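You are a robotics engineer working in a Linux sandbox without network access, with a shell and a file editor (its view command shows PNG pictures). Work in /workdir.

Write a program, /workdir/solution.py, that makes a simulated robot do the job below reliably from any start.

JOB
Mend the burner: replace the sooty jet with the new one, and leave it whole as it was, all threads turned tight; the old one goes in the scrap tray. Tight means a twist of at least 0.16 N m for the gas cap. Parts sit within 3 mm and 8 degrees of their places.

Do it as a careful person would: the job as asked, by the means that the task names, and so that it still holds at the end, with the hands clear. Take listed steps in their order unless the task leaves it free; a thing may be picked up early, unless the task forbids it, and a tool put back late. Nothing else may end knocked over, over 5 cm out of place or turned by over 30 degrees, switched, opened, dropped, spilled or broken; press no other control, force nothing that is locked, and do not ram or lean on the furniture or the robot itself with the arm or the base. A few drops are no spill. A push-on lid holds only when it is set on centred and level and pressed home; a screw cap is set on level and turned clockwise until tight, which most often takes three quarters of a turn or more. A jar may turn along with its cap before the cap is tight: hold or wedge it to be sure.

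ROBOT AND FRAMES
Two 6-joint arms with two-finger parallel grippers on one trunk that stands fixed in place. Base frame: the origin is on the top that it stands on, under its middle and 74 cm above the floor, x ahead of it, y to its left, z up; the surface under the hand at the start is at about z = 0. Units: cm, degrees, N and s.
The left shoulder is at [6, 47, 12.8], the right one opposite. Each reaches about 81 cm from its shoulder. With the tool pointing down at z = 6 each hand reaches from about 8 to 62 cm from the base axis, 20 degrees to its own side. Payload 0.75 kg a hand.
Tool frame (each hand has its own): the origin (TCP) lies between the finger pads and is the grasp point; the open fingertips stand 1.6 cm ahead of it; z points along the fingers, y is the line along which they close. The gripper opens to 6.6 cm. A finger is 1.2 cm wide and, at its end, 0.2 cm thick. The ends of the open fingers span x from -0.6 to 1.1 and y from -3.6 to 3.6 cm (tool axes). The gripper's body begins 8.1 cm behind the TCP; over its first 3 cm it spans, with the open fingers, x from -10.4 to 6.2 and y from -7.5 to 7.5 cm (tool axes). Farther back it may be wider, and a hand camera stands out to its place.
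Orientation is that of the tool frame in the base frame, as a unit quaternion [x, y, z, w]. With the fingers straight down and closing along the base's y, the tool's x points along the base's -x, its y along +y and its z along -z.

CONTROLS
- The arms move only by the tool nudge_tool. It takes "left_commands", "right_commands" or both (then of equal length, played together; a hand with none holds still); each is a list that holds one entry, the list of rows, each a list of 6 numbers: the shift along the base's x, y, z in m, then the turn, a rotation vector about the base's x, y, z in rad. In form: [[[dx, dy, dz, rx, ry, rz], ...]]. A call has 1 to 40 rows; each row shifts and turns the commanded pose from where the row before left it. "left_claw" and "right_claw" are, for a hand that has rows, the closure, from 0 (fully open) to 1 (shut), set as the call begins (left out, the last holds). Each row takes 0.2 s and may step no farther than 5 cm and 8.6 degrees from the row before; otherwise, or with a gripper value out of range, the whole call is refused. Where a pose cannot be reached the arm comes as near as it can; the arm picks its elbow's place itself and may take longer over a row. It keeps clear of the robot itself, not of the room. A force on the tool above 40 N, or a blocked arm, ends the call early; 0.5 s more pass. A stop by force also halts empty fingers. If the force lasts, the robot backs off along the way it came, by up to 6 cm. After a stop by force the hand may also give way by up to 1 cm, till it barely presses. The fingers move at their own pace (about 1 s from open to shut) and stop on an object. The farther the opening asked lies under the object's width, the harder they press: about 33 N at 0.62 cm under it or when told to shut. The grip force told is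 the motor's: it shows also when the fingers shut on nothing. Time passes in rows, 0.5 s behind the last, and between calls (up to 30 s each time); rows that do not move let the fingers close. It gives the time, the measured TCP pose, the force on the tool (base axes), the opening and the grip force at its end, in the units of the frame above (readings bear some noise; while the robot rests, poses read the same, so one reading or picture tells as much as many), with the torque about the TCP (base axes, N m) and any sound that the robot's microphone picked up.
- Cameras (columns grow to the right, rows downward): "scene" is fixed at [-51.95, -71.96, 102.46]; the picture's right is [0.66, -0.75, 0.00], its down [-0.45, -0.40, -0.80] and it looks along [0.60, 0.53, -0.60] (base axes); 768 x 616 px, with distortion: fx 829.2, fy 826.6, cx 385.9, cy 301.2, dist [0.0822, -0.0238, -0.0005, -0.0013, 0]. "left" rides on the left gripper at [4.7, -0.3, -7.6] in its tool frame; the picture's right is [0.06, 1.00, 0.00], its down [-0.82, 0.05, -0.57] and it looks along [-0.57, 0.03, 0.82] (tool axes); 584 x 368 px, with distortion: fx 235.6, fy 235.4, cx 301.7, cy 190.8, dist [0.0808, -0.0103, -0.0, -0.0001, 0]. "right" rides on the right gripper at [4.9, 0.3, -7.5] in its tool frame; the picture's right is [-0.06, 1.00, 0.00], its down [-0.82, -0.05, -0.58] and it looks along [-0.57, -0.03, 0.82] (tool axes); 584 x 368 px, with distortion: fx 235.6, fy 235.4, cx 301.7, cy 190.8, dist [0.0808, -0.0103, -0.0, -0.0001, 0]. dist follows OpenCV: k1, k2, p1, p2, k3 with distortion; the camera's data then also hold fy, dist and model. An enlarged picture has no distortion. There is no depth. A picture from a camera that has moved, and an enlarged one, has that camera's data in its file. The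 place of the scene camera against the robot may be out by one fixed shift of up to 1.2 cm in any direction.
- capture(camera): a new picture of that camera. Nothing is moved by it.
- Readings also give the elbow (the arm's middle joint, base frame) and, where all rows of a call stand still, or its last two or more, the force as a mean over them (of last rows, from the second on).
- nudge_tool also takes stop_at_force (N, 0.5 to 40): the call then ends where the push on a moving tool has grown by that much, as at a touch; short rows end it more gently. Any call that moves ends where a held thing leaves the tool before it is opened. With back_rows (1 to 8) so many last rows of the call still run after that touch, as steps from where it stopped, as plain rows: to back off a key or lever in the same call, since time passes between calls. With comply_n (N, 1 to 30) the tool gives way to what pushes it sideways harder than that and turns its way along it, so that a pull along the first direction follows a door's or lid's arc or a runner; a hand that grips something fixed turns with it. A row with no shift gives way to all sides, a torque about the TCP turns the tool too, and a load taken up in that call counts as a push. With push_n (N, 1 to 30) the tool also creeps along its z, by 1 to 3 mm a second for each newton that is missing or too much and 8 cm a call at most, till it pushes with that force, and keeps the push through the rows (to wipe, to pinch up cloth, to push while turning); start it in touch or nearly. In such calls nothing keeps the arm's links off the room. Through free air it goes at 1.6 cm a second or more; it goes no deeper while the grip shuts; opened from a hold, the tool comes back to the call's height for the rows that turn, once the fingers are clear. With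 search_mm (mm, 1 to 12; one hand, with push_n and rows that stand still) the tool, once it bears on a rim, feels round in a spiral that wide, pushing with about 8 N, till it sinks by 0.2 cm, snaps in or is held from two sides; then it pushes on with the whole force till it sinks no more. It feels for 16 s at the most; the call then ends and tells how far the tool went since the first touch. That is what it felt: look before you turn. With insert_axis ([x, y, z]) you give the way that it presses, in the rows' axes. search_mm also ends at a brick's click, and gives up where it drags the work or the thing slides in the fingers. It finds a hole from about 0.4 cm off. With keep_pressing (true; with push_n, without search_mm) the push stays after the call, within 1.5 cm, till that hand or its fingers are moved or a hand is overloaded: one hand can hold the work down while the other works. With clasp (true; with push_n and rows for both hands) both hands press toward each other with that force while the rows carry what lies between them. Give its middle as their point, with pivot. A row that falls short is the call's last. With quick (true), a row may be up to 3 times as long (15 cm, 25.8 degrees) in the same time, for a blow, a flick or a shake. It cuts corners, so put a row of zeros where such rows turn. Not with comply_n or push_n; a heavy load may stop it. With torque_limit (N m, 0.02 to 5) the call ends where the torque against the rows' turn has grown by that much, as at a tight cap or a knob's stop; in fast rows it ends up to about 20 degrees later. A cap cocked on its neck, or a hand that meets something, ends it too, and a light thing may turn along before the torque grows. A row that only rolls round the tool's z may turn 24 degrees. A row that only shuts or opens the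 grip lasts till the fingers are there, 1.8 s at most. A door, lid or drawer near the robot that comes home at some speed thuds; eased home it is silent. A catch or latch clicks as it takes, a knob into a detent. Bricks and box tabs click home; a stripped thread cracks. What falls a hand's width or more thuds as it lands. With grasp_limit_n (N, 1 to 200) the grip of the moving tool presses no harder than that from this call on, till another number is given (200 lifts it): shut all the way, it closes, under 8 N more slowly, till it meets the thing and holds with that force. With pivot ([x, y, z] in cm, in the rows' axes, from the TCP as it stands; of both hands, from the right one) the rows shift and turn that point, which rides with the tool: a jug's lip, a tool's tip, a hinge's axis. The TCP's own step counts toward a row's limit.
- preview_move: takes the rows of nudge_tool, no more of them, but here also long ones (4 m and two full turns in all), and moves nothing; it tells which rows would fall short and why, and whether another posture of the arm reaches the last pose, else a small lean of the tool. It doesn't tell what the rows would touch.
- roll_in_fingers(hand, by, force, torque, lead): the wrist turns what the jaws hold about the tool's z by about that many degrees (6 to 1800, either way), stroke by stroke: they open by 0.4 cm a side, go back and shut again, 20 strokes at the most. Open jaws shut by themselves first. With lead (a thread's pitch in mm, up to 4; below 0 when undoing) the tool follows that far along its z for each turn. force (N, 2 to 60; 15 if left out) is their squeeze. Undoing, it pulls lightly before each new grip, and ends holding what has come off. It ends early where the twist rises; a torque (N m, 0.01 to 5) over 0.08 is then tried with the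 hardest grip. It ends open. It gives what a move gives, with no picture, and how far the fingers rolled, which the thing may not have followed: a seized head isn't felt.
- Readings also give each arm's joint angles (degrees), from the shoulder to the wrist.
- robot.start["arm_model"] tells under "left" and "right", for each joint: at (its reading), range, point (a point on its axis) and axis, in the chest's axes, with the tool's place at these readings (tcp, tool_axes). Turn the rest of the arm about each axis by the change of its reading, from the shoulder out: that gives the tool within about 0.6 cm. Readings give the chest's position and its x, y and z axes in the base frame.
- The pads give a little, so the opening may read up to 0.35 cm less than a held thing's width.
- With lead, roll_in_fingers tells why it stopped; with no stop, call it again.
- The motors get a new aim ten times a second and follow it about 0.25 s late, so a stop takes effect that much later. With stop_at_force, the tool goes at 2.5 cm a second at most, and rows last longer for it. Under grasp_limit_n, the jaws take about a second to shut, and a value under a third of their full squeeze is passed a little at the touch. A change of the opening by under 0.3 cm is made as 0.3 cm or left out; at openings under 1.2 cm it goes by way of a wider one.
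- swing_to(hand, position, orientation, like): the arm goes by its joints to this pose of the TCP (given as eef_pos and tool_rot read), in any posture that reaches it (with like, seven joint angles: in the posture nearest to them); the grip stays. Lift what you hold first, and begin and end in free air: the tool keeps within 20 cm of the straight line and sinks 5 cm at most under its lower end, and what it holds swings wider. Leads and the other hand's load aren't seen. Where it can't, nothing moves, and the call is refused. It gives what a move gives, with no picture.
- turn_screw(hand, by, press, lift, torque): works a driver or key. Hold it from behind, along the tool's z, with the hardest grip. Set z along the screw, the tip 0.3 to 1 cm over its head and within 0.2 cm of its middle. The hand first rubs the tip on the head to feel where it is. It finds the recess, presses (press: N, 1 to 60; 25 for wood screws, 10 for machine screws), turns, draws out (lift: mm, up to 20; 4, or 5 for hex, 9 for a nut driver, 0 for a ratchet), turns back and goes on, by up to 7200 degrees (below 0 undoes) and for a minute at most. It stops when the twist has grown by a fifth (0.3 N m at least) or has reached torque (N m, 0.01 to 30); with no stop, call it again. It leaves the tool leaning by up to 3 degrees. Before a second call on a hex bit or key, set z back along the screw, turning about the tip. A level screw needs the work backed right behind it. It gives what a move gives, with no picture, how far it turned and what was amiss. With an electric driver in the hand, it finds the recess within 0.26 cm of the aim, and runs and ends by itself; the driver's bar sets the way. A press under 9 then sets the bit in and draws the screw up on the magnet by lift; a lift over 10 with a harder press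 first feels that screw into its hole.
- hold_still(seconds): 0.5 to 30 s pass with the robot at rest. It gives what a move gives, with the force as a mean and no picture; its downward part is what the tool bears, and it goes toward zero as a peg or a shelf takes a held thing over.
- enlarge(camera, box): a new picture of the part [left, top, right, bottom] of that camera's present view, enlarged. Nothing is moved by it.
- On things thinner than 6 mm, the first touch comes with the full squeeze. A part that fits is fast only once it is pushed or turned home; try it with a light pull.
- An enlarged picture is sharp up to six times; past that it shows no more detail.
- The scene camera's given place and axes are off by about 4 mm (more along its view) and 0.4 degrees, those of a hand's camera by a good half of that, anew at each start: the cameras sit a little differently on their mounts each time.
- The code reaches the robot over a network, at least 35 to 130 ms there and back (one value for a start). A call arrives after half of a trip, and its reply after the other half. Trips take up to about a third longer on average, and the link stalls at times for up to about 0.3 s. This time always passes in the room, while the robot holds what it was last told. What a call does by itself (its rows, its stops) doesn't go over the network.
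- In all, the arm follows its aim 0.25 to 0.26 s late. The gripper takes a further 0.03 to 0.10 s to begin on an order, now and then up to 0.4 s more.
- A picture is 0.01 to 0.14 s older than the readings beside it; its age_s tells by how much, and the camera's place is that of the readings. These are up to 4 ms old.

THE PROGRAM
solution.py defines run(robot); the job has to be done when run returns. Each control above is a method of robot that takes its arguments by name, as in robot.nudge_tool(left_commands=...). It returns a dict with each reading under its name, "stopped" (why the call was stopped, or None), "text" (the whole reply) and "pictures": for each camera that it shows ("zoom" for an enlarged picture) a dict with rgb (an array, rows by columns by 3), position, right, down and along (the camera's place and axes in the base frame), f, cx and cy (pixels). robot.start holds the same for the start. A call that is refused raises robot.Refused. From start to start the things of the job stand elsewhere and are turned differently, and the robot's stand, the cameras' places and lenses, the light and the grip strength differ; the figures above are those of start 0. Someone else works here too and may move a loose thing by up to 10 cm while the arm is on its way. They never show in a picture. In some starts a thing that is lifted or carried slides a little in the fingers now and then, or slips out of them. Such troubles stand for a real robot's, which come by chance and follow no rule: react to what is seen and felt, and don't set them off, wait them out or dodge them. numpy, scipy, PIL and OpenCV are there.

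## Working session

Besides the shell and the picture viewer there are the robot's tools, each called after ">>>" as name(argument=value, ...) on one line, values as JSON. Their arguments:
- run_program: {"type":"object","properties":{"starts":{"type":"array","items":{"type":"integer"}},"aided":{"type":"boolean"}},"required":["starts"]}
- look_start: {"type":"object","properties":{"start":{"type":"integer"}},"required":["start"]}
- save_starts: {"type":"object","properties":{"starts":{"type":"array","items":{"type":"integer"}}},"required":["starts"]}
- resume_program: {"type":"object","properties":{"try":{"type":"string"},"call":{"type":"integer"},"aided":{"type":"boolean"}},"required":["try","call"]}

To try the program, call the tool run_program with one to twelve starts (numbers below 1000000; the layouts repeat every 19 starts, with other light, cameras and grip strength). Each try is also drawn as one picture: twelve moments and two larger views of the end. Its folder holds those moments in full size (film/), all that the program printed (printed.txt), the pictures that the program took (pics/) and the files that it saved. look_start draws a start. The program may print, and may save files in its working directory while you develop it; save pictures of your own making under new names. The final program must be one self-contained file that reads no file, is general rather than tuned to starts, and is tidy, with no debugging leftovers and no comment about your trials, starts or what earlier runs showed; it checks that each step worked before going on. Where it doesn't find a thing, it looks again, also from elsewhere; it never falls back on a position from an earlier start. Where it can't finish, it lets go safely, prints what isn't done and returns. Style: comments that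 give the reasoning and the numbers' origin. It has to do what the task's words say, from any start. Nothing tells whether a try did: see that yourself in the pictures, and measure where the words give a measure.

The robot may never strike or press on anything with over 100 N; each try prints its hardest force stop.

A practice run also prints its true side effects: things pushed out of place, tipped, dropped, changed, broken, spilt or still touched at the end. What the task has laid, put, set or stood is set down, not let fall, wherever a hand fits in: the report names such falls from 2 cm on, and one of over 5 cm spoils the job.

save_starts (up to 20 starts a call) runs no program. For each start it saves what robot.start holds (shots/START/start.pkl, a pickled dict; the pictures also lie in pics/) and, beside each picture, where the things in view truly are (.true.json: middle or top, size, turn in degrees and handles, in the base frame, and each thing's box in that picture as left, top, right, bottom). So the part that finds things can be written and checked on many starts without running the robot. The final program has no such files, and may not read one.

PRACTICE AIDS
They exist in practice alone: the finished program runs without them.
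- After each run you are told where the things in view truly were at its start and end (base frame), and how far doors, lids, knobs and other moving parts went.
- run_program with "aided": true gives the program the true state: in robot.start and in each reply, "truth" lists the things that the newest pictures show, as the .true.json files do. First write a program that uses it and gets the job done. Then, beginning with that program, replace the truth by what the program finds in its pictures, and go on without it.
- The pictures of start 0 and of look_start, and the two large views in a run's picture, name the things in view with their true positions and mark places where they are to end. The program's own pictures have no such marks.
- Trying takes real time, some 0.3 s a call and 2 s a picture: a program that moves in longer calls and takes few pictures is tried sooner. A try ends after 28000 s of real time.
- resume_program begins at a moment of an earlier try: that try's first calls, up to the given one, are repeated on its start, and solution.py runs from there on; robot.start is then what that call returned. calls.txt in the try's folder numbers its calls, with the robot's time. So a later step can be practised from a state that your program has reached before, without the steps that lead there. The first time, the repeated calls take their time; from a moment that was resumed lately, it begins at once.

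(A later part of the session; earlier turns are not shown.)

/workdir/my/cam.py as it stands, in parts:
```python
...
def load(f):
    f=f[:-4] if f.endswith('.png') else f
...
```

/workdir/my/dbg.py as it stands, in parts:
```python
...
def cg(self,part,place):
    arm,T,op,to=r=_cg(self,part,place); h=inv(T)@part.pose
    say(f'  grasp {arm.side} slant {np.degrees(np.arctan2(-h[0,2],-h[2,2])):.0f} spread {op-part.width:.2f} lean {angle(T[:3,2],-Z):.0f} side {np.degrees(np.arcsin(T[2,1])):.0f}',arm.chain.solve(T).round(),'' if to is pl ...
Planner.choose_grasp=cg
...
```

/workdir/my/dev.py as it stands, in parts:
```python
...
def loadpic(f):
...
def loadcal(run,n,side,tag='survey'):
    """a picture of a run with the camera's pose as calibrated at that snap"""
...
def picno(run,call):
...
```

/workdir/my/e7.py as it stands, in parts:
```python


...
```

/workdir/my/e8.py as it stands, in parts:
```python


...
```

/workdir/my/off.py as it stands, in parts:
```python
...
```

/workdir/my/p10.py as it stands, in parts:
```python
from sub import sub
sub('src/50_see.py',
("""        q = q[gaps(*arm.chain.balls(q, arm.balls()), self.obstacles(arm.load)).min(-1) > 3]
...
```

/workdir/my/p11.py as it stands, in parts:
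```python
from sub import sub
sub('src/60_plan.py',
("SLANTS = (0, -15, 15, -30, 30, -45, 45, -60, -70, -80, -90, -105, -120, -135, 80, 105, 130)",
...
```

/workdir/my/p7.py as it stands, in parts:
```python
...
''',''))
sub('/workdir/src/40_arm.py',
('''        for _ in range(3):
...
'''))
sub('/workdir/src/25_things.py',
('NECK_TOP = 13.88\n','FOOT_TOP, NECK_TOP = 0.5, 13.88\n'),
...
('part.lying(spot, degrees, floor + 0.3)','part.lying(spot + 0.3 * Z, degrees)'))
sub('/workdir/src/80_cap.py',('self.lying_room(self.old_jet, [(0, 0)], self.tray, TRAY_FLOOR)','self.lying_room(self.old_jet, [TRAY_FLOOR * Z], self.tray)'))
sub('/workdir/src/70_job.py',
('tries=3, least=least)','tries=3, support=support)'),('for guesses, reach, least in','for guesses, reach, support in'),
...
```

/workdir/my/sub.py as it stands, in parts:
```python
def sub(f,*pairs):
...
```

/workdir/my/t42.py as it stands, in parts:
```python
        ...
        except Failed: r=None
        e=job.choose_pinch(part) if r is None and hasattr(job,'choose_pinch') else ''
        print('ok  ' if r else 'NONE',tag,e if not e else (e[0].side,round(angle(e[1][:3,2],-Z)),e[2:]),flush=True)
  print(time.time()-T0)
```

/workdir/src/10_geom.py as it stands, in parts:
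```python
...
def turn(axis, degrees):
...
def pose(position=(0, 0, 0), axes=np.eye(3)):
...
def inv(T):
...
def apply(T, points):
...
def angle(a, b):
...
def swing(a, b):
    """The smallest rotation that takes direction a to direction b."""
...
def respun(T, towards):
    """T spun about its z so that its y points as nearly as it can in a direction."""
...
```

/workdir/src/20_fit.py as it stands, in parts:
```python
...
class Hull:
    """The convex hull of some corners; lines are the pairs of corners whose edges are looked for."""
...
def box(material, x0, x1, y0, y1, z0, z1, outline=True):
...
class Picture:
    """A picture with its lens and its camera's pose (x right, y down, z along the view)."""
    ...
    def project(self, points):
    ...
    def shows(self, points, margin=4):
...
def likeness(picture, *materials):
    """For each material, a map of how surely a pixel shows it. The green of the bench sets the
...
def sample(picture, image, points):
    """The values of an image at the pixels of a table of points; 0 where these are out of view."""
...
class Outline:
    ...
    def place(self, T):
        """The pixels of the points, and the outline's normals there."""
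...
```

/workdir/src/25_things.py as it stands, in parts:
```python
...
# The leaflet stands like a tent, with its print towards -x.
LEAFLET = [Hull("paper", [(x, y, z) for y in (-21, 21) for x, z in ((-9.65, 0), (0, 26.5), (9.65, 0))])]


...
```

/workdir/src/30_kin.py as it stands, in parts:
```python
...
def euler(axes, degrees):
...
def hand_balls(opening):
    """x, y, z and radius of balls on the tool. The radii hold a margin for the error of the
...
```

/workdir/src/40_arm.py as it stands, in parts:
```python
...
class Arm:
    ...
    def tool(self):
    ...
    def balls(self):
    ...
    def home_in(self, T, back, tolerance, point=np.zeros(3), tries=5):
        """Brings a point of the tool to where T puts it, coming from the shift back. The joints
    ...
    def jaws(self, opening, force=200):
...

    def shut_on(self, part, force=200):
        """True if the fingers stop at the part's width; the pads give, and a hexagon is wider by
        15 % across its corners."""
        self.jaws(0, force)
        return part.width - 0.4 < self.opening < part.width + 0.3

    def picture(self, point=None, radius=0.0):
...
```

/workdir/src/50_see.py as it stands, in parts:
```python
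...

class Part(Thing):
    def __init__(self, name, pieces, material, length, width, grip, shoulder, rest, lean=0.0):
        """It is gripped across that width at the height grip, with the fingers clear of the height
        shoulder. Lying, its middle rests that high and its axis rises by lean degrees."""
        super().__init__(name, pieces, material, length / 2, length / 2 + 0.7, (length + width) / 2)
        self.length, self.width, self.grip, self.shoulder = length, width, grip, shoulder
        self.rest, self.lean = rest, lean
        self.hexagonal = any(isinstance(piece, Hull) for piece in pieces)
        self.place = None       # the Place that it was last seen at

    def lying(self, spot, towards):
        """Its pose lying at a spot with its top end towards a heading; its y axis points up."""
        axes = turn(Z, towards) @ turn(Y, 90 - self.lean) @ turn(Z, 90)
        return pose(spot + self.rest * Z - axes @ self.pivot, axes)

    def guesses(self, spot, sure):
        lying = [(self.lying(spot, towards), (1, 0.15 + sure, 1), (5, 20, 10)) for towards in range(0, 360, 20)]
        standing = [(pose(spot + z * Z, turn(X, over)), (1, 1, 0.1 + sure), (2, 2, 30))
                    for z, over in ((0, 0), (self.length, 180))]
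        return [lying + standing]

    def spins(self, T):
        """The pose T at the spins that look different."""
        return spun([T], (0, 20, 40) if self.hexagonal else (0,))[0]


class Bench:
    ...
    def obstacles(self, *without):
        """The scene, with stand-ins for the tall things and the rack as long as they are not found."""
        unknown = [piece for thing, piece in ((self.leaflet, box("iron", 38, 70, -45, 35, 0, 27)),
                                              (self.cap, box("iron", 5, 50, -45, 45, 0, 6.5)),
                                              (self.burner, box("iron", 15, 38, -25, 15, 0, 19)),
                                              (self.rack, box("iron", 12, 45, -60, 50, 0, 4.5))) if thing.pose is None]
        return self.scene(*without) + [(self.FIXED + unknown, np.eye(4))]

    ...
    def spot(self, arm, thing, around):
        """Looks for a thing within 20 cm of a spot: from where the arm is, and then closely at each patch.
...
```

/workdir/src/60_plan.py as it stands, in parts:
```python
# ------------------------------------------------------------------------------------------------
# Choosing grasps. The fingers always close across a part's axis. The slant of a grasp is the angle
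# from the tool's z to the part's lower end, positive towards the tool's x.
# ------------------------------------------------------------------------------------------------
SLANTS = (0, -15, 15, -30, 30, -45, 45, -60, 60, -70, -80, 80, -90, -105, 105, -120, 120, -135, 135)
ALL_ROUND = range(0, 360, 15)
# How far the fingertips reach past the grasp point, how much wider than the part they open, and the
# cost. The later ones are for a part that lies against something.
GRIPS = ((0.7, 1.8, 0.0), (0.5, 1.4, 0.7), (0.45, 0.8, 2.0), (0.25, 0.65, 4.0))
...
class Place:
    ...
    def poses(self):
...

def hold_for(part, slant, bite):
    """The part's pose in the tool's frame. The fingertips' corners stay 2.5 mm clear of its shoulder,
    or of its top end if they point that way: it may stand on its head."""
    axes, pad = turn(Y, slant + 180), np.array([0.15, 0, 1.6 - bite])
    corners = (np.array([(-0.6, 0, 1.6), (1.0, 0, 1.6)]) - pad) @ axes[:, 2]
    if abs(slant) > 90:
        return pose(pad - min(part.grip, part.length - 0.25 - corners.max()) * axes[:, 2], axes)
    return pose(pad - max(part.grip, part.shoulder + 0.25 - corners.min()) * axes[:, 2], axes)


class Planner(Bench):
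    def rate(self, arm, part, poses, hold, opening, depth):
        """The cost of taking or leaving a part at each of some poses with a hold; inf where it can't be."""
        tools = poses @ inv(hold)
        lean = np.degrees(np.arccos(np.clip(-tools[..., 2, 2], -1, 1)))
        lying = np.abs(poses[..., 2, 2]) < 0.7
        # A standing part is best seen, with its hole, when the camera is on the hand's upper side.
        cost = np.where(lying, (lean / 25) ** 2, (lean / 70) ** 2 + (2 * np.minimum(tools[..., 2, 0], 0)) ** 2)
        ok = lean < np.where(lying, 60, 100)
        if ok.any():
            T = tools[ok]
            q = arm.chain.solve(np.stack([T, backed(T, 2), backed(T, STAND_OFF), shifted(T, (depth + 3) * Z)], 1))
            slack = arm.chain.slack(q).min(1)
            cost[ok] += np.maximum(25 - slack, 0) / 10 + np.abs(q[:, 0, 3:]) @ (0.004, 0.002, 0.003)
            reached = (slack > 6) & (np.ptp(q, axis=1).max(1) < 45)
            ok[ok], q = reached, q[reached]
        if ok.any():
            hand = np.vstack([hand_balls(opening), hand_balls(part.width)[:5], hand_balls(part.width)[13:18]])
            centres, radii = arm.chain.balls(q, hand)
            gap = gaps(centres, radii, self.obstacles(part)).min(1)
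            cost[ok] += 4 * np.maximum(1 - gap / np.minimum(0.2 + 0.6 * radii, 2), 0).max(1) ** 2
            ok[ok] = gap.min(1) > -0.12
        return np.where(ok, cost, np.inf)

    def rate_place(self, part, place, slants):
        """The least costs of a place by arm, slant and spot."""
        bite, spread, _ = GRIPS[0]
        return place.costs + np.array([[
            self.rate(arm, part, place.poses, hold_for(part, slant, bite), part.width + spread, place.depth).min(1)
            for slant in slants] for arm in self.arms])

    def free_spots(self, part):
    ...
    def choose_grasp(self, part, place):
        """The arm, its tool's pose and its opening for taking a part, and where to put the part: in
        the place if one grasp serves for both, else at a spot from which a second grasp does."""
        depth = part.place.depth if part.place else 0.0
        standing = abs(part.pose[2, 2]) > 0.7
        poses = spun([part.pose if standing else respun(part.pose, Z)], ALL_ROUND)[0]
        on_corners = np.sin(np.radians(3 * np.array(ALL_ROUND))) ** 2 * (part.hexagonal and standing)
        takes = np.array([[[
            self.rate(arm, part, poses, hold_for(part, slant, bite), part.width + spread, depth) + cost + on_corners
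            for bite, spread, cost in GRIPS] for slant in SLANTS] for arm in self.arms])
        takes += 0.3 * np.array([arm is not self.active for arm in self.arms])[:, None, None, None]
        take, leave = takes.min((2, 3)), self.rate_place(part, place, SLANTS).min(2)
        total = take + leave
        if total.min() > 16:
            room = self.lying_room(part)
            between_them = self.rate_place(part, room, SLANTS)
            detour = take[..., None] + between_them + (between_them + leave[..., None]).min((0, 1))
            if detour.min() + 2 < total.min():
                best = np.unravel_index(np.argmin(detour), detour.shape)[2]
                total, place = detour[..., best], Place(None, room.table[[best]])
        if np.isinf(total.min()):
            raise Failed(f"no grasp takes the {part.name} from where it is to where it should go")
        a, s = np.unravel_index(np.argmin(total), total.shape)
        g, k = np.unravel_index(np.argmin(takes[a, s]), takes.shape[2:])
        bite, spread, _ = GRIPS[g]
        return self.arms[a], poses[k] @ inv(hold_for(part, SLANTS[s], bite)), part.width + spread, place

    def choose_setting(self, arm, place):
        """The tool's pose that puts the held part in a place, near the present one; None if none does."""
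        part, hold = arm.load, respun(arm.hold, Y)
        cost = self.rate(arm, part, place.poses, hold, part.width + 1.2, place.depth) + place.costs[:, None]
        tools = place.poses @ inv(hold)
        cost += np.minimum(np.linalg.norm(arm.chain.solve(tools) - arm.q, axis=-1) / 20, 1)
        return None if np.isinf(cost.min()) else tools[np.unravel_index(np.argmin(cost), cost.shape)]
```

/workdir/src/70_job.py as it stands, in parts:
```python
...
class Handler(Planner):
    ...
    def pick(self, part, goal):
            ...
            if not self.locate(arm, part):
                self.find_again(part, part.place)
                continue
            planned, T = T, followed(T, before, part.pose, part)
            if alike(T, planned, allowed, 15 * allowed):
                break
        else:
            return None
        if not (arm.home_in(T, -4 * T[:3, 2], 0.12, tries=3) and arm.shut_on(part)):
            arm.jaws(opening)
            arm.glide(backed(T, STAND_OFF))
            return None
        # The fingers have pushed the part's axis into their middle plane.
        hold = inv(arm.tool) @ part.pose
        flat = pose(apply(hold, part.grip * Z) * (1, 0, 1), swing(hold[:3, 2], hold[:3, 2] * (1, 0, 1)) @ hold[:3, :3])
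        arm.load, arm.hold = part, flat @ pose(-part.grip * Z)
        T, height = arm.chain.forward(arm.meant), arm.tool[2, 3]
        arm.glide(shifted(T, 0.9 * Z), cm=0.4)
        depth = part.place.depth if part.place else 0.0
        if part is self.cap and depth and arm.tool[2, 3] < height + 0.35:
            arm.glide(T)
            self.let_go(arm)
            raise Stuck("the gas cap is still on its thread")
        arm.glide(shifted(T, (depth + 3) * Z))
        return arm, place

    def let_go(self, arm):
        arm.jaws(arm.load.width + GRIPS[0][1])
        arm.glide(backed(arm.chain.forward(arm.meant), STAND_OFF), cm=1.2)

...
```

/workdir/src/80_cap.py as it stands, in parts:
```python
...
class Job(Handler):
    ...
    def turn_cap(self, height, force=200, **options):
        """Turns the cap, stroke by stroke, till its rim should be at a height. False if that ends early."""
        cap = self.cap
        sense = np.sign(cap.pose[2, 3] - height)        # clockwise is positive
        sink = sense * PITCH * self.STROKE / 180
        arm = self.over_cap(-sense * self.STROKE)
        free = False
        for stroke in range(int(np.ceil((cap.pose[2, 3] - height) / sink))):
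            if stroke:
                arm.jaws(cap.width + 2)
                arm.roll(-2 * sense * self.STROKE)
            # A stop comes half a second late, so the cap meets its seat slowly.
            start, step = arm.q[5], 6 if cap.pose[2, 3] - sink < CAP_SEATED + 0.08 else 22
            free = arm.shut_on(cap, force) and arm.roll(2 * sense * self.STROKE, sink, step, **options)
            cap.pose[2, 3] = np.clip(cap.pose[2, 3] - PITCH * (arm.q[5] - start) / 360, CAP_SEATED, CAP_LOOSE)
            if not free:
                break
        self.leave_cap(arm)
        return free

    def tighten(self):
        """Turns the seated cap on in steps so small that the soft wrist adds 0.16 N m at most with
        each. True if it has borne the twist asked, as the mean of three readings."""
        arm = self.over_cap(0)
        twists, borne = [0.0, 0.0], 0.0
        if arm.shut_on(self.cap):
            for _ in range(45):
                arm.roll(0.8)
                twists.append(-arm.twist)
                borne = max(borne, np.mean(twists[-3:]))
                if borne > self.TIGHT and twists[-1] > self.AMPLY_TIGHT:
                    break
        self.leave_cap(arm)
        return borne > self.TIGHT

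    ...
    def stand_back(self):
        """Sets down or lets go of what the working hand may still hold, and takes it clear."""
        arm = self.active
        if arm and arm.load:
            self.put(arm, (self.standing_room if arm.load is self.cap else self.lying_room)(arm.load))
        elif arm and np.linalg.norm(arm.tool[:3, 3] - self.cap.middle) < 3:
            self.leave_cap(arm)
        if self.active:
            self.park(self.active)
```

```bash
cd /workdir; cat > my/p12.py <<'EOF'
from sub import sub
sub('src/60_plan.py',
("""# Choosing grasps. The fingers always close across a part's axis. The slant of a grasp is the angle
# from the tool's z to the part's lower end, positive towards the tool's x.
""","""# Choosing grasps. A hold is a part's pose in the tool's frame. The fingers close across the part,
# whose lower end then slants from the tool's z towards its x by some angle. Only a part that lies
# too close to something for that is taken by its two ends.
"""),
("""ALL_ROUND = range(0, 360, 15)
""","""ATTITUDES = [turn(Y, slant + 180) for slant in SLANTS] + [np.c_[sign * Z, X, sign * Y] for sign in (1, -1)]
ALL_ROUND = range(0, 360, 15)
"""),
("""def hold_for(part, slant, bite):
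    \"\"\"The part's pose in the tool's frame. The fingertips' corners stay 2.5 mm clear of its shoulder,
    or of its top end if they point that way: it may stand on its head.\"\"\"
    axes, pad = turn(Y, slant + 180), np.array([0.15, 0, 1.6 - bite])
    corners = (np.array([(-0.6, 0, 1.6), (1.0, 0, 1.6)]) - pad) @ axes[:, 2]
    if abs(slant) > 90:
        return pose(pad - min(part.grip, part.length - 0.25 - corners.max()) * axes[:, 2], axes)
    return pose(pad - max(part.grip, part.shoulder + 0.25 - corners.min()) * axes[:, 2], axes)
""","""def hold_for(part, axes, bite):
    \"\"\"The hold in which a part has these axes. The fingertips' corners stay 2.5 mm clear of its
    shoulder, or of its top end if they point that way: it may stand on its head.\"\"\"
    pad = np.array([0.15, 0, 1.6 - bite])
    corners = (np.array([(-0.6, 0, 1.6), (1.0, 0, 1.6)]) - pad) @ axes[:, 2]
    if endwise(axes):
        height = part.length / 2
    elif axes[2, 2] > 0.1:
        height = min(part.grip, part.length - 0.25 - corners.max())
    else:
        height = max(part.grip, part.shoulder + 0.25 - corners.min())
    return pose(pad - height * axes[:, 2], axes)
"""),
("""    def rate(self, arm, part, poses, hold, opening, depth):
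        \"\"\"The cost of taking or leaving a part at each of some poses with a hold; inf where it can't be.\"\"\"
""","""    def rate(self, arm, part, poses, hold, spread, depth):
        \"\"\"The cost of taking or leaving a part at each of some poses with a hold, with the fingers
        opening by spread; inf where it can't be done.\"\"\"
"""),
("""            hand = np.vstack([hand_balls(opening), hand_balls(part.width)[:5], hand_balls(part.width)[13:18]])
            centres, radii = arm.chain.balls(q, hand)
""","""            shut = hand_balls(part.span(hold))
            centres, radii = arm.chain.balls(q, np.vstack([hand_balls(part.span(hold) + spread), shut[shut[:, 2] > 0]]))
"""),
("""        return np.where(ok, cost, np.inf)

    def rate_place(self, part, place, slants):
        \"\"\"The least costs of a place by arm, slant and spot.\"\"\"
        bite, spread, _ = GRIPS[0]
        return place.costs + np.array([[
            self.rate(arm, part, place.poses, hold_for(part, slant, bite), part.width + spread, place.depth).min(1)
            for slant in slants] for arm in self.arms])
""","""        return np.where(ok, cost + 6 * endwise(hold), np.inf)

    def rate_place(self, part, place):
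        \"\"\"The least costs of a place by arm, attitude and spot.\"\"\"
        bite, spread, _ = GRIPS[0]
        return place.costs + np.array([[
            self.rate(arm, part, place.poses, hold_for(part, axes, bite), spread, place.depth).min(1)
            for axes in ATTITUDES] for arm in self.arms])
"""),
("""            self.rate(arm, part, poses, hold_for(part, slant, bite), part.width + spread, depth) + cost + on_corners
            for bite, spread, cost in GRIPS] for slant in SLANTS] for arm in self.arms])
""","""            self.rate(arm, part, poses, hold_for(part, axes, bite), spread, depth) + cost + on_corners
            for bite, spread, cost in GRIPS] for axes in ATTITUDES] for arm in self.arms])
"""),
("self.rate_place(part, place, SLANTS).min(2)","self.rate_place(part, place).min(2)"),
("self.rate_place(part, room, SLANTS)","self.rate_place(part, room)"),
("""        return self.arms[a], poses[k] @ inv(hold_for(part, SLANTS[s], bite)), part.width + spread, place
""","""        hold = hold_for(part, ATTITUDES[s], bite)
        return self.arms[a], poses[k] @ inv(hold), part.span(hold) + spread, place
"""),
("""        part, hold = arm.load, respun(arm.hold, Y)
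        cost = self.rate(arm, part, place.poses, hold, part.width + 1.2, place.depth) + place.costs[:, None]
""","""        hold = respun(arm.hold, X if endwise(arm.hold) else Y)
        cost = self.rate(arm, arm.load, place.poses, hold, 1.2, place.depth) + place.costs[:, None]
"""))
sub('src/50_see.py',
("""class Part(Thing):
""","""def endwise(hold):
    \"\"\"Whether a part with this pose in the tool's frame has the fingers at its two ends.\"\"\"
    return abs(hold[1, 2]) > 0.7


class Part(Thing):
"""),
("""    def lying(self, spot, towards):
""","""    def span(self, hold):
        return self.length if endwise(hold) else self.width

    def lying(self, spot, towards):
"""))
sub('src/40_arm.py',
("""    def shut_on(self, part, force=200):
        \"\"\"True if the fingers stop at the part's width; the pads give, and a hexagon is wider by
        15 % across its corners.\"\"\"
        self.jaws(0, force)
        return part.width - 0.4 < self.opening < part.width + 0.3
""","""    def shut_on(self, width, force=200):
        \"\"\"True if the fingers stop at that width; the pads give, and a hexagon is wider by 15 %
        across its corners.\"\"\"
        self.jaws(0, force)
        return width - 0.4 < self.opening < width + 0.3
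"""))
sub('src/70_job.py',
("""        if not (arm.home_in(T, -4 * T[:3, 2], 0.12, tries=3) and arm.shut_on(part)):
""","""        if not (arm.home_in(T, -4 * T[:3, 2], 0.12, tries=3) and arm.shut_on(part.span(inv(T) @ part.pose))):
"""),
("""        # The fingers have pushed the part's axis into their middle plane.
        hold = inv(arm.tool) @ part.pose
        flat = pose(apply(hold, part.grip * Z) * (1, 0, 1), swing(hold[:3, 2], hold[:3, 2] * (1, 0, 1)) @ hold[:3, :3])
        arm.load, arm.hold = part, flat @ pose(-part.grip * Z)
""","""        hold = inv(arm.tool) @ part.pose
        if not endwise(hold):       # the fingers have pushed the part's axis into their middle plane
            axes = swing(hold[:3, 2], hold[:3, 2] * (1, 0, 1)) @ hold[:3, :3]
            hold = pose(apply(hold, part.grip * Z) * (1, 0, 1) - part.grip * axes[:, 2], axes)
        arm.load, arm.hold = part, hold
"""),
("arm.jaws(arm.load.width + GRIPS[0][1])","arm.jaws(arm.load.span(arm.hold) + GRIPS[0][1])"))
sub('src/80_cap.py',
("arm.shut_on(cap, force)","arm.shut_on(cap.width, force)"),("arm.shut_on(self.cap)","arm.shut_on(self.cap.width)"),
("elif arm and np.linalg.norm(arm.tool[:3, 3] - self.cap.middle) < 3:","elif arm and self.cap.pose is not None and np.linalg.norm(arm.tool[:3, 3] - self.cap.middle) < 3:"))
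EOF
PYTHONPATH=my python3 my/p12.py; my/build.sh; cd my; python3 - <<'EOF'
s=open('t42.py').read()
s=s.replace("e=job.choose_pinch(part) if r is None and hasattr(job,'choose_pinch') else ''","e=''")
s=s.replace("print('ok  ' if r else 'NONE',tag,e if not e else (e[0].side,round(angle(e[1][:3,2],-Z)),e[2:]),flush=True)","print('NONE' if not r else 'END ' if endwise(inv(r[1])@part.pose) else 'ok  ',tag,r and (r[0].side,round(angle(r[1][:3,2],-Z)),round(r[2],2),r[3] is goal),flush=True)")
open('t42.py','w').write(s)
EOF
OMP_NUM_THREADS=1 python3 t42.py 1 4 > o1.txt & OMP_NUM_THREADS=1 python3 t42.py 2 4 > o2.txt; wait; cat o1.txt o2.txt | sort | grep -v '^ok' | cut -c1-130
cd ..; python3 - <<'EOF'
import glob,json,re,numpy as np
for r in sorted(glob.glob('runs/02[0134]_*')):
    try: st=eval(open(r+'/snap_survey.txt').read())
    except Exception: continue
    T=st['things']['leaflet'][0]
    t=[l for l in open(r+'/log.txt') if 'truth' in l and re.search('leaflet|sheet|card|instr',l)]
    print(r[5:], None if T is None else (round(T[0][3],1),round(T[1][3],1),round(np.degrees(np.arctan2(T[1][0],T[0][0])))), t[0].split('truth')[1].strip() if t else '')
EOF
```

```text
1659 solution.py
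71.28625965118408
74.75991296768188
END  021_start11 gas filter at leaflet [50.3 -4.8  0.8] rel [23.3 -7.1  0.8] h-104 ('right', 30, 2.88, False)
END  021_start11 gas filter at scrap tray [24.  30.9  0.8] rel [-3.  28.6  0.8] h-0 ('left', 15, 3.63, False)
END  021_start15 gas filter at leaflet [ 40.5 -30.7   0.8] rel [ 18.  -17.8   0.8] h-103 ('right', 30, 2.88, False)
END  021_start15 gas filter at leaflet [ 41.1 -27.8   0.8] rel [ 18.7 -14.9   0.8] h-103 ('right', 30, 2.88, False)
END  021_start16 gas filter at fixed [ 11.5 -36.5   0.8] rel [-10.9 -28.4   0.8] h154 ('right', 30, 3.63, False)
END  021_start17 gas filter at fixed [5.3 3.5 0.8] rel [-21.2  11.6   0.8] h123 ('left', 45, 2.88, False)
END  021_start18 gas filter at fixed [  2.2 -35.8   0.8] rel [-20.4 -37.8   0.8] h-161 ('right', 30, 2.88, False)
END  021_start7 gas filter at fixed [  4.4 -35.3   0.8] rel [-17.5 -32.6   0.8] h-174 ('right', 30, 2.88, False)
NONE 021_start11 gas filter at burner [26.2  0.2  1.3] rel [-0.8 -2.1  1.3] h-23 None
NONE 021_start11 new jet at leaflet [50.4 -4.   0.6] rel [23.4 -6.4  0.6] h-102 None
NONE 021_start16 gas filter at burner [18.  -7.5  0.8] rel [-4.3  0.5  0.8] h-89 None
NONE 021_start16 new jet at leaflet [ 49.3 -22.3   0.6] rel [ 26.9 -14.3   0.6] h-96 None
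NONE 021_start16 new jet at leaflet [ 50.1 -17.4   0.6] rel [27.8 -9.3  0.6] h-96 None
NONE 021_start17 gas filter at burner [ 25.5 -10.2   1.3] rel [-1.  -2.1  1.3] h-27 None
NONE 021_start18 gas cap at fixed [6.9 1.7 1.6] rel [-15.6  -0.3   1.6] h103 None
NONE 021_start18 new jet at fixed [6.1 1.4 0.6] rel [-16.4  -0.6   0.6] h103 None
NONE 021_start7 new jet at fixed [ 6.2 -1.   0.6] rel [-15.7   1.6   0.6] h80 None
020_start0 (53.5, 1.6, -2) leaflet [52.1, 1.7, 13.3] -92.0 0
020_start4 (58.5, -22.8, 7) leaflet [57.2, -23.5, 13.3] -81.0 0
020_start5 (61.9, -11.6, -5) leaflet [60.4, -12.5, 13.3] -94.0 0
020_start6 (60.6, 0.5, 19) leaflet [58.7, -0.1, 13.3] -70.0 0
020_start7 (51.8, -7.0, 9) leaflet [50.3, -7.2, 13.3] -80.0 0
020_start8 (64.5, 2.9, 11) leaflet [63.5, 3.8, 13.3] -79.0 0
021_start11 (61.6, -1.7, -14) leaflet [60.4, -1.7, 13.3] -103.0 0
021_start13 (53.8, -6.3, -6) leaflet [49.3, -6.4, 13.3] -107.0 0
021_start14 (60.2, -14.3, 7) leaflet [59.4, -14.1, 13.3] -81.0 0
021_start15 (52.8, -22.3, -12) leaflet [51.8, -21.8, 13.3] -102.0 0
021_start16 (62.5, -7.1, -10) leaflet [61.4, -6.3, 13.3] -98.0 0
021_start17 (63.4, -8.9, -14) leaflet [63.5, -9.3, 13.3] -107.0 0
021_start18 (51.3, 0.3, 13) leaflet [50.0, -0.2, 13.3] -76.0 0
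021_start7 (51.7, -7.1, 9) leaflet [50.3, -7.2, 13.3] -80.0 0
023_start20 (67.1, 12.4, 9) leaflet [63.1, 10.3, 13.3] -96.0 0
023_start21 (56.5, 3.4, 10) leaflet [56.8, 1.5, 13.3] -77.0 0
023_start22 (55.7, -9.3, 13) leaflet [54.7, -9.4, 13.3] -75.0 0
023_start23 (58.1, -21.6, 8) leaflet [57.2, -23.5, 13.3] -81.0 0
023_start26 (51.1, -6.4, 10) leaflet [50.3, -7.2, 13.3] -80.0 0
023_start28 (53.9, -1.5, -10) leaflet [52.9, -1.4, 13.3] -100.0 0
024_start20 (67.0, 12.4, 8) leaflet [63.1, 10.3, 13.3] -96.0 0
024_start22 (55.5, -9.5, 13) leaflet [54.7, -9.4, 13.3] -75.0 0
024_start24 (60.5, -11.6, -3) leaflet [60.4, -12.5, 13.3] -94.0 0
024_start25 (59.4, -0.3, 18) leaflet [58.7, -0.1, 13.3] -70.0 0
024_start27 (65.4, 3.3, 11) leaflet [63.5, 3.8, 13.3] -79.0 0
024_start28 (53.9, -1.5, -10) leaflet [52.9, -1.4, 13.3] -100.0 0
```

```bash
cd /workdir; cat my/dev.py; ls runs/024_start20/pics | head -40; grep -n "SNAP survey" runs/024_start20/log.txt; head -50 runs/024_start20/calls.txt | cut -c1-90
```

```text
import json,glob,sys,os,pickle,time
sys.path.insert(0,'/workdir/my')
from tile import tile
for _f in sorted(glob.glob('/workdir/src/[0-8]*.py')): exec(compile(open(_f).read(),_f,'exec'))
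np.set_printoptions(precision=3,suppress=True,linewidth=200)
def loadpic(f):
    f=f[:-4] if f.endswith('.png') else f
    if not os.path.exists(f+'.json'):
        a,b=f.split("/"); f=(glob.glob(f"/workdir/runs/{a}/pics/{b}*.json") or glob.glob(f"/workdir/runs/{a}*/pics/{b}*.json"))[0][:-5]
    c=json.load(open(f+'.json')); c['rgb']=cv2.imread(f+'.png')[:,:,::-1].copy(); return Picture(c)
def overlay(p,scene,k=2,text='',only=None):
    im=cv2.resize(p.rgb[:,:,::-1],None,fx=k,fy=k,interpolation=cv2.INTER_CUBIC)
    im=(255*(im/255.)**.75).astype(np.uint8)
    for i,(pieces,T) in enumerate(scene[:only]):
        if not any(q.outline for q in pieces): continue
        o=Outline(p,pieces,T,scene[:i]+scene[i+1:])
        if not len(o.points): continue
        px,n=o.place(T); m,_,w=o.match(T,3)
        for a,b,c in zip(px,m,w):
            ok=c>.3 and np.linalg.norm(a-b)<1.5
            cv2.circle(im,tuple(((a+.5)*k*16-8).astype(int)),int(16*max(1,k*.7)),(0,255,255) if ok else (255,0,255),-1,cv2.LINE_AA,4)
    cv2.putText(im,text,(5,14*k),0,.45*k,(255,255,255),k)
    return im
def truths(s):
    d={}
    for f in glob.glob(f'/workdir/shots/{s}/pics/*.true.json'):
        j=json.load(open(f))
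        for t in (j if isinstance(j,list) else j.get('things',j.get('truth',[]))):
            if 'centre' in t: d[t['name']]=t
    return d
def loadcal(run,n,side,tag='survey'):
    """a picture of a run with the camera's pose as calibrated at that snap"""
    p=loadpic(f'{run}/{picno(run,n):03d}'); st=eval(open(f'/workdir/runs/{run}/snap_{tag}.txt').read()); a=st['arms'][side=='right']
    s=pickle.load(open(f"/workdir/shots/{int(run.split('start')[1])%19}/start.pkl",'rb'))
    told,ch=(Chain(s['arm_model'][side],np.array(s['chest position'])) for _ in range(2)); ch.set_errors(np.array(a['errors']))
    tool=ch.forward(told.solve(p.camera@inv(np.array(a['told_mount'])))); p.camera=tool@np.array(a['mount'])
    return p,tool,st
def picno(run,call):
    calls=[int(l.split()[0]) for l in open(f'/workdir/runs/{run}/calls.txt') if l.split()[-1] in('capture','enlarge')]
    files=sorted(int(os.path.basename(f)[:3]) for f in glob.glob(f'/workdir/runs/{run}/pics/*.png') if not os.path.basename(f).startswith('000'))
    assert len(calls)==len(files),(len(calls),len(files))
    return files[calls.index(call)]
def loadfit(f):
    d=pickle.load(open(f,'rb')); ps=[]
    for q in d['pics']:
        p=Picture.__new__(Picture); p.__dict__.update({k:v for k,v in q.items() if k!='jpg'}); p.rgb=cv2.imdecode(q['jpg'],1)
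        p.smooth=cv2.GaussianBlur(p.rgb.astype(np.float32),(0,0),.8); p.tint=p.smooth@OPPONENT.T; ps.append(p)
    d['pics']=ps; d['others']=[(globals()[n] if isinstance(n,str) else fingers(n),T) for n,T in d['others']]
    d['pieces']=globals().get(d['name']) if d['name'] not in('fingers','whole') else fingers(6.6) if d['name']=='fingers' else BURNER+[p.raised(CAP_SEATED) for p in CAP]
    return d
def refit(d,pieces=None,others=None):
    return best_fit(d['pics'],pieces or d['pieces'],d['pivot'],d['guesses'],d['others'] if others is None else others,d['reach'],*d['a'],**d['k'])
def fits(pat,name):
    return [f.replace(f'a_{name}.jpg','.pkl') for f in sorted(glob.glob(f'/workdir/runs/{pat}/fit*a_{name}.jpg')) if os.path.exists(f.replace(f'a_{name}.jpg','.pkl'))]
000_left.json
000_left.png
000_right.json
000_right.png
000_scene.json
000_scene.png
003_scene.json
003_scene.png
004_scene.json
004_scene.png
006_left.json
006_left.png
007_zoom.json
007_zoom.png
010_zoom.json
010_zoom.png
012_zoom.json
012_zoom.png
015_zoom.json
015_zoom.png
018_zoom.json
018_zoom.png
020_zoom.json
020_zoom.png
023_left.json
023_left.png
027_zoom.json
027_zoom.png
029_zoom.json
029_zoom.png
032_zoom.json
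032_zoom.png
035_zoom.json
035_zoom.png
037_zoom.json
037_zoom.png
040_right.json
040_right.png
041_scene.json
041_scene.png
86:  88.7 #53 SNAP survey
1 2.8 s nudge_tool
2 4.1 s nudge_tool
3 4.2 s capture
4 4.3 s capture
5 7.8 s nudge_tool
6 8.0 s capture
7 8.1 s enlarge
8 10.0 s nudge_tool
9 10.1 s enlarge
10 12.7 s nudge_tool
11 12.8 s enlarge
12 17.0 s nudge_tool
13 17.1 s enlarge
14 23.6 s nudge_tool
15 23.7 s enlarge
16 27.2 s nudge_tool
17 27.3 s enlarge
18 32.7 s nudge_tool
19 32.8 s capture
20 35.6 s nudge_tool
21 38.5 s nudge_tool
22 38.6 s enlarge
23 41.5 s nudge_tool
24 41.6 s enlarge
25 46.0 s nudge_tool
26 46.1 s enlarge
27 51.3 s nudge_tool
28 51.5 s enlarge
29 55.6 s nudge_tool
30 55.7 s enlarge
31 60.9 s nudge_tool
32 61.0 s capture
33 61.7 s capture
34 63.3 s nudge_tool
35 63.4 s capture
36 63.6 s enlarge
37 63.9 s capture
38 66.7 s nudge_tool
39 69.3 s nudge_tool
40 69.4 s capture
41 72.1 s nudge_tool
42 74.8 s nudge_tool
43 74.9 s capture
44 77.0 s nudge_tool
45 77.1 s enlarge
46 78.0 s capture
47 81.2 s nudge_tool
48 81.3 s capture
49 81.5 s enlarge
50 87.0 s nudge_tool
```

```bash
cd /workdir/my; cat > t43.py <<'EOF'
from off import *
import re
def overviews(run):
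    ps=[loadpic(f'{run}/003')]
    calls=[l.split() for l in open(f'/workdir/runs/{run}/calls.txt')]
    caps=[int(c[0]) for c in calls if c[-1]=='capture']
    fs=sorted(glob.glob(f'/workdir/runs/{run}/pics/*.json'))
    L=open(f'/workdir/runs/{run}/log.txt').read().split('\n')
    ends=[int(re.search(r'#(\d+)',l)[1]) for l in L if '> seek' in l][1]
    learn=[int(re.search(r'#(\d+)',l)[1]) for l in L if '> learn' in l]
    for n in (min(c for c in caps if c>learn[0]),ends):
        k=picno(run,n); side='left' if os.path.exists(f'/workdir/runs/{run}/pics/{k:03d}_left.png') else 'right'
        ps.append(loadcal(run,n,side)[0])
    t=[l for l in L if 'truth leaflet' in l][0]; m=re.search(r'\[(.*)\] (\S+)',t); c=eval(m[1])
    return ps,pose((c[0],c[1],0),turn(Z,float(m[2])+90))
def draw(p,Ts):
    im=(255*(p.rgb[:,:,::-1]/255.)**.75).astype(np.uint8).copy()
    for T,col in zip(Ts,((0,255,0),(255,0,255),(0,255,255))):
        C=np.array([(-9.65,-21,0),(-9.65,21,0),(0,21,26.5),(0,-21,26.5),(-9.65,-21,0)])
        P=np.vstack([np.linspace(a,b,25) for a,b in zip(C,C[1:])]); P=apply(T,P); P=P[p.shows(P)]
        for q in p.project(P): cv2.circle(im,tuple(q.astype(int)),2,col,-1)
    return im
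if __name__=='__main__':
    ims=[]
    for run in ('024_start20','021_start13'):
        ps,T=overviews(run); F=np.array(eval(open(f'/workdir/runs/{run}/snap_survey.txt').read())['things']['leaflet'][0])
        for p in ps: ims.append(cv2.resize(draw(p,[T,F]),(584,400)))
    cv2.imwrite('t.png',np.vstack([np.hstack(ims[:3]),np.hstack(ims[3:])]))
EOF
OMP_NUM_THREADS=1 python3 t43.py
```

```text
(no output)
```

View /workdir/my/t.png

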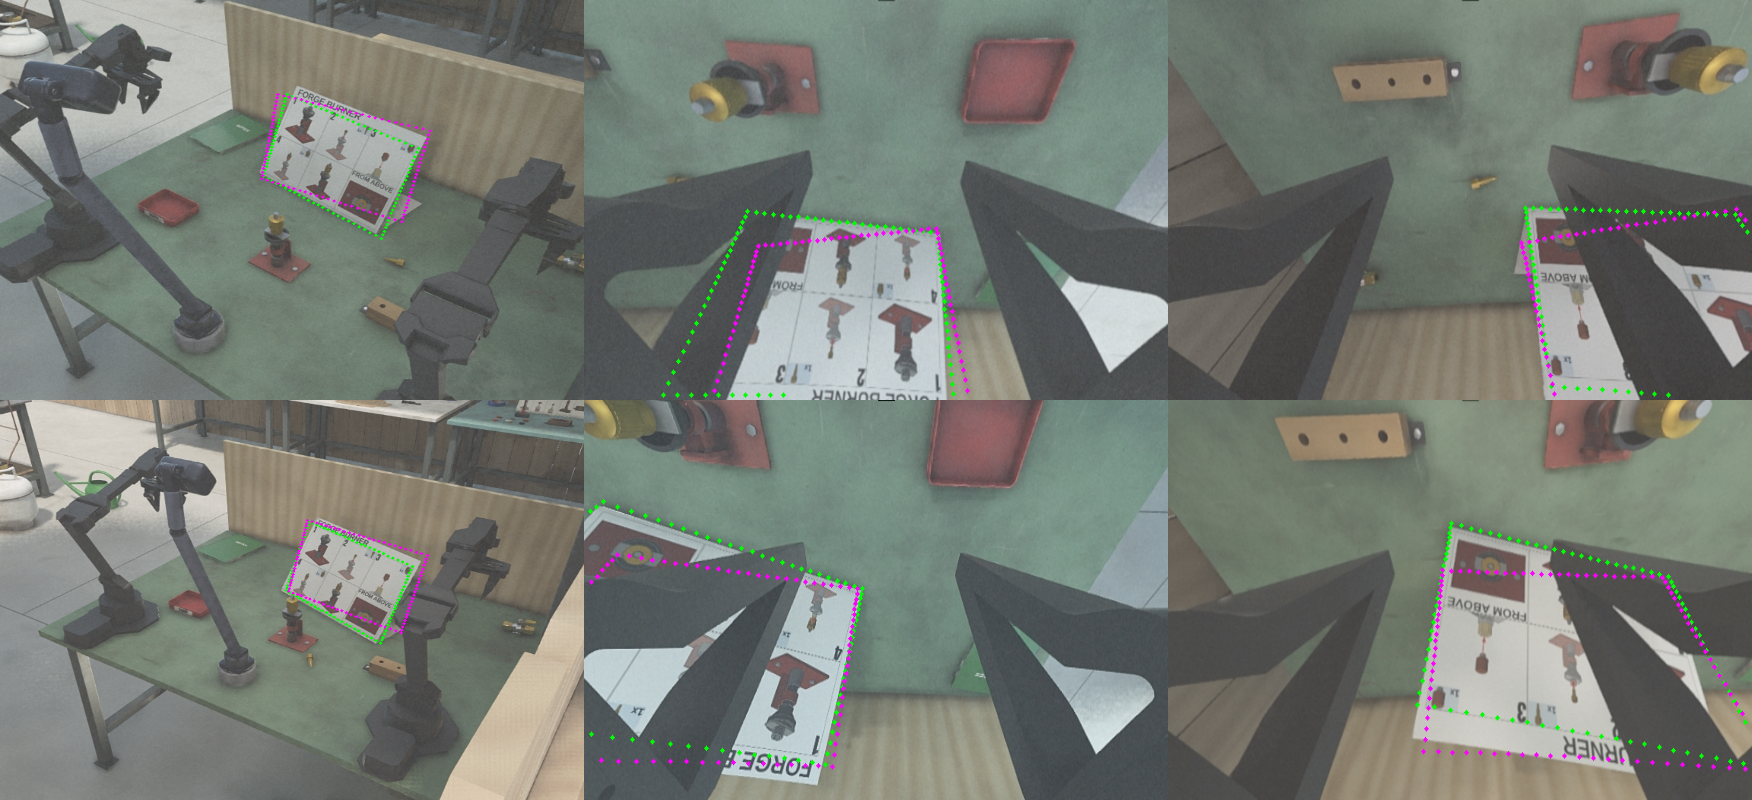

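```bash
cd /workdir/my; cat > t44.py <<'EOF'
from t43 import *
runs=[os.path.basename(r) for r in sorted(glob.glob('/workdir/runs/02[0134]_*'))]
data=[]
for run in runs:
    try: ps,T=overviews(run)
    except Exception as e: print(run,repr(e)[:60]); continue
    data.append((run,ps,T,[np.subtract(a,b+c) for a,b,c in (likeness(p,'paper','table','wood') for p in ps)]))
pickle.dump([(r,[dict(p.__dict__,smooth=None,tint=None,rgb=None) for p in ps],T,[m.astype(np.float16) for m in ms]) for r,ps,T,ms in data],open('leaf.pkl','wb'))
def prof(pts):
    return [np.mean([sample(p,m,apply(T,pts)[None])[0][p.shows(apply(T,pts))].mean() for r,ps,T,ms in data for p,m in list(zip(ps,ms))[s] if p.shows(apply(T,pts)).any()]) for s in (slice(0,1),slice(1,3))]
y=np.linspace(-18,18,13)
for u in np.arange(.96,1.22,.02): print('top',round(u,2),np.array(prof(np.c_[0*y-9.65*(1-u),y,0*y+26.5*u])))
for d in np.arange(-1.5,1.6,.5): print('foot',d,np.array(prof(np.c_[0*y-9.65+d*(1 if d<0 else .34),y,0*y+max(d,0)*.94])))
u=np.linspace(.1,.9,9)
for w in np.arange(19.5,22.6,.5): print('side',w,*[np.array(prof(np.c_[-9.65*(1-u),0*u+s*w,26.5*u])) for s in (1,-1)])
EOF
OMP_NUM_THREADS=1 python3 t44.py
```

```text
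020_start7 IndexError('list index out of range')
021_start14 IndexError('list index out of range')
021_start16 IndexError('list index out of range')
021_start18 IndexError('list index out of range')
021_start7 IndexError('list index out of range')
023_start26 IndexError('list index out of range')
023_start28 IndexError('list index out of range')
024_start28 IndexError('list index out of range')
top 0.96 [0.544 0.364]
top 0.98 [0.554 0.375]
top 1.0 [0.552 0.319]
top 1.02 [0.559 0.327]
top 1.04 [0.553 0.309]
top 1.06 [0.515 0.356]
top 1.08 [0.531 0.054]
top 1.1 [ 0.438 -0.412]
top 1.12 [ 0.349 -0.398]
top 1.14 [-0.152 -0.527]
top 1.16 [-0.276 -0.584]
top 1.18 [-0.312 -0.574]
top 1.2 [-0.419 -0.53 ]
foot -1.5 [-0.789 -0.508]
foot -1.0 [-0.747 -0.498]
foot -0.5 [-0.685 -0.464]
foot 0.0 [-0.596 -0.31 ]
foot 0.5 [-0.327 -0.076]
foot 1.0 [0.105 0.161]
foot 1.5 [0.238 0.244]
side 19.5 [0.414 0.284] [-0.008  0.197]
side 20.0 [0.344 0.241] [-0.099  0.214]
side 20.5 [0.258 0.136] [-0.209  0.141]
side 21.0 [ 0.133 -0.043] [-0.333 -0.02 ]
side 21.5 [ 0.047 -0.191] [-0.468 -0.269]
side 22.0 [-0.029 -0.319] [-0.567 -0.443]
side 22.5 [-0.124 -0.392] [-0.624 -0.476]
```

```bash
cd /workdir/my; cat > t45.py <<'EOF'
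from off import *
data=[]
for r,ps,T,ms in pickle.load(open('leaf.pkl','rb')):
    qs=[]
    for d in ps: p=Picture.__new__(Picture); p.__dict__.update(d); qs.append(p)
    data.append((r,qs,T,[m.astype(np.float32) for m in ms]))
D,H=10.5,29
def find(pictures,maps,rising,outs,sides,spreads,N=2500):
    def on_face(y, up):
        y, up = np.meshgrid(y, up)
        return np.stack([-D * (1 - np.maximum(up, 0)) + H * np.minimum(up, 0), y, H * np.maximum(up, 0)], -1).reshape(-1, 3)
    across = np.linspace(-19.8, 19.8, 10)
    inside, outside = on_face(across, rising), np.vstack([on_face(across, outs), on_face(sides, rising)])
    rng, best = np.random.default_rng(0), np.array([55.0, 0, 0])
    for spread in spreads:
        tries = best + spread * rng.uniform(-1, 1, (N, 3)) * (18, 40, 35)
        axes, origins = euler("Z", tries[:, 2:]).swapaxes(1, 2), tries[:, None] * (1, 1, 0)
        score = sum(sign * sample(p, image, points @ axes + origins).mean(1)
                    for p, image in zip(pictures, maps) for sign, points in ((1, inside), (-1, outside)))
        best = tries[np.argmax(score)]
    return pose((*best[:2], 0), turn(Z, best[2])),score.max()
for kw in (dict(rising=np.linspace(.05,.95,5),outs=[-.04,1.06],sides=[-22.5,22.5],spreads=(1,.25,.08)),
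           dict(rising=np.linspace(.05,.95,5),outs=[-.03,-.1,1.05],sides=[-22.5,22.5],spreads=(1,.4,.15,.05)),
           dict(rising=np.linspace(.05,.95,7),outs=[-.02,-.08,1.05],sides=[-22,22],spreads=(1,.4,.15,.05))):
    E=[];S=[]
    for r,ps,T,ms in data:
        F,s=find(ps,ms,**kw); S.append(s)
        c=apply(inv(T)@F,[(-D,-21,0),(-D,21,0)]); E.append([c[0,0]+9.65,c[1,0]+9.65,c[:,1].mean()])
    E=np.array(E); print(E.mean(0),E.std(0),np.abs(E).max(0),min(S))
EOF
OMP_NUM_THREADS=1 python3 t45.py
```

```text
[0.32  0.379 0.461] [0.543 0.713 1.422] [1.519 1.608 4.033] 1.5505805
[0.317 0.359 0.402] [0.521 0.674 1.434] [1.503 1.487 4.058] 1.7339433
[0.171 0.166 0.81 ] [0.665 0.67  1.754] [2.016 1.097 4.451] 1.7152265
```

```bash
cd /workdir; cat > my/p13.py <<'EOF'
from sub import sub
sub('src/25_things.py',
("""LEAFLET = [Hull("paper", [(x, y, z) for y in (-21, 21) for x, z in ((-9.65, 0), (0, 26.5), (9.65, 0))])]
""","""TENT_FOOT, TENT_TOP = 10.5, 29.0
LEAFLET = [Hull("paper", [(x, y, z) for y in (-21, 21) for x, z in ((-TENT_FOOT, 0), (0, TENT_TOP), (TENT_FOOT, 0))])]
"""))
sub('src/50_see.py',
("""        def on_face(y, up):
            y, up = np.meshgrid(y, up)
            return np.stack([-9.65 * (1 - np.maximum(up, 0)) + 26.5 * np.minimum(up, 0), y,
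                             26.5 * np.maximum(up, 0)], -1).reshape(-1, 3)

        across, rising = np.linspace(-19.5, 19.5, 10), np.linspace(0.05, 0.93, 5)
        inside, outside = on_face(across, rising), np.vstack([on_face(across, [-0.06, 1.07]), on_face([-23, 23], rising)])
""","""        def on_face(y, up):
            \"\"\"Points at some shares of the way up its face; those below 0 lie on the bench before it.\"\"\"
            y, up = np.meshgrid(y, up)
            x = TENT_FOOT * (np.maximum(up, 0) - 1) + TENT_TOP * np.minimum(up, 0)
            return np.stack([x, y, TENT_TOP * np.maximum(up, 0)], -1).reshape(-1, 3)

        across, rising = np.linspace(-19.8, 19.8, 10), np.linspace(0.05, 0.95, 5)
        inside = on_face(across, rising)
        outside = np.vstack([on_face(across, [-0.04, 1.06]), on_face([-22.5, 22.5], rising)])
"""),
('box("iron", 38, 70, -45, 35, 0, 27)','box("iron", 38, 70, -45, 35, 0, TENT_TOP)'))
EOF
PYTHONPATH=my python3 my/p13.py
sed -i "s/slant {np.degrees(np.arctan2(-h\[0,2\],-h\[2,2\])):.0f} spread {op-part.width:.2f}/slant {999 if endwise(h) else np.degrees(np.arctan2(-h[0,2],-h[2,2])):.0f} spread {op-part.span(h):.2f}/" my/dbg.py; grep -c "999 if" my/dbg.py; my/build.sh my/dbg.py src/90_run.py my/e7.py my/e8.py
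```

```text
1
1800 solution.py
```

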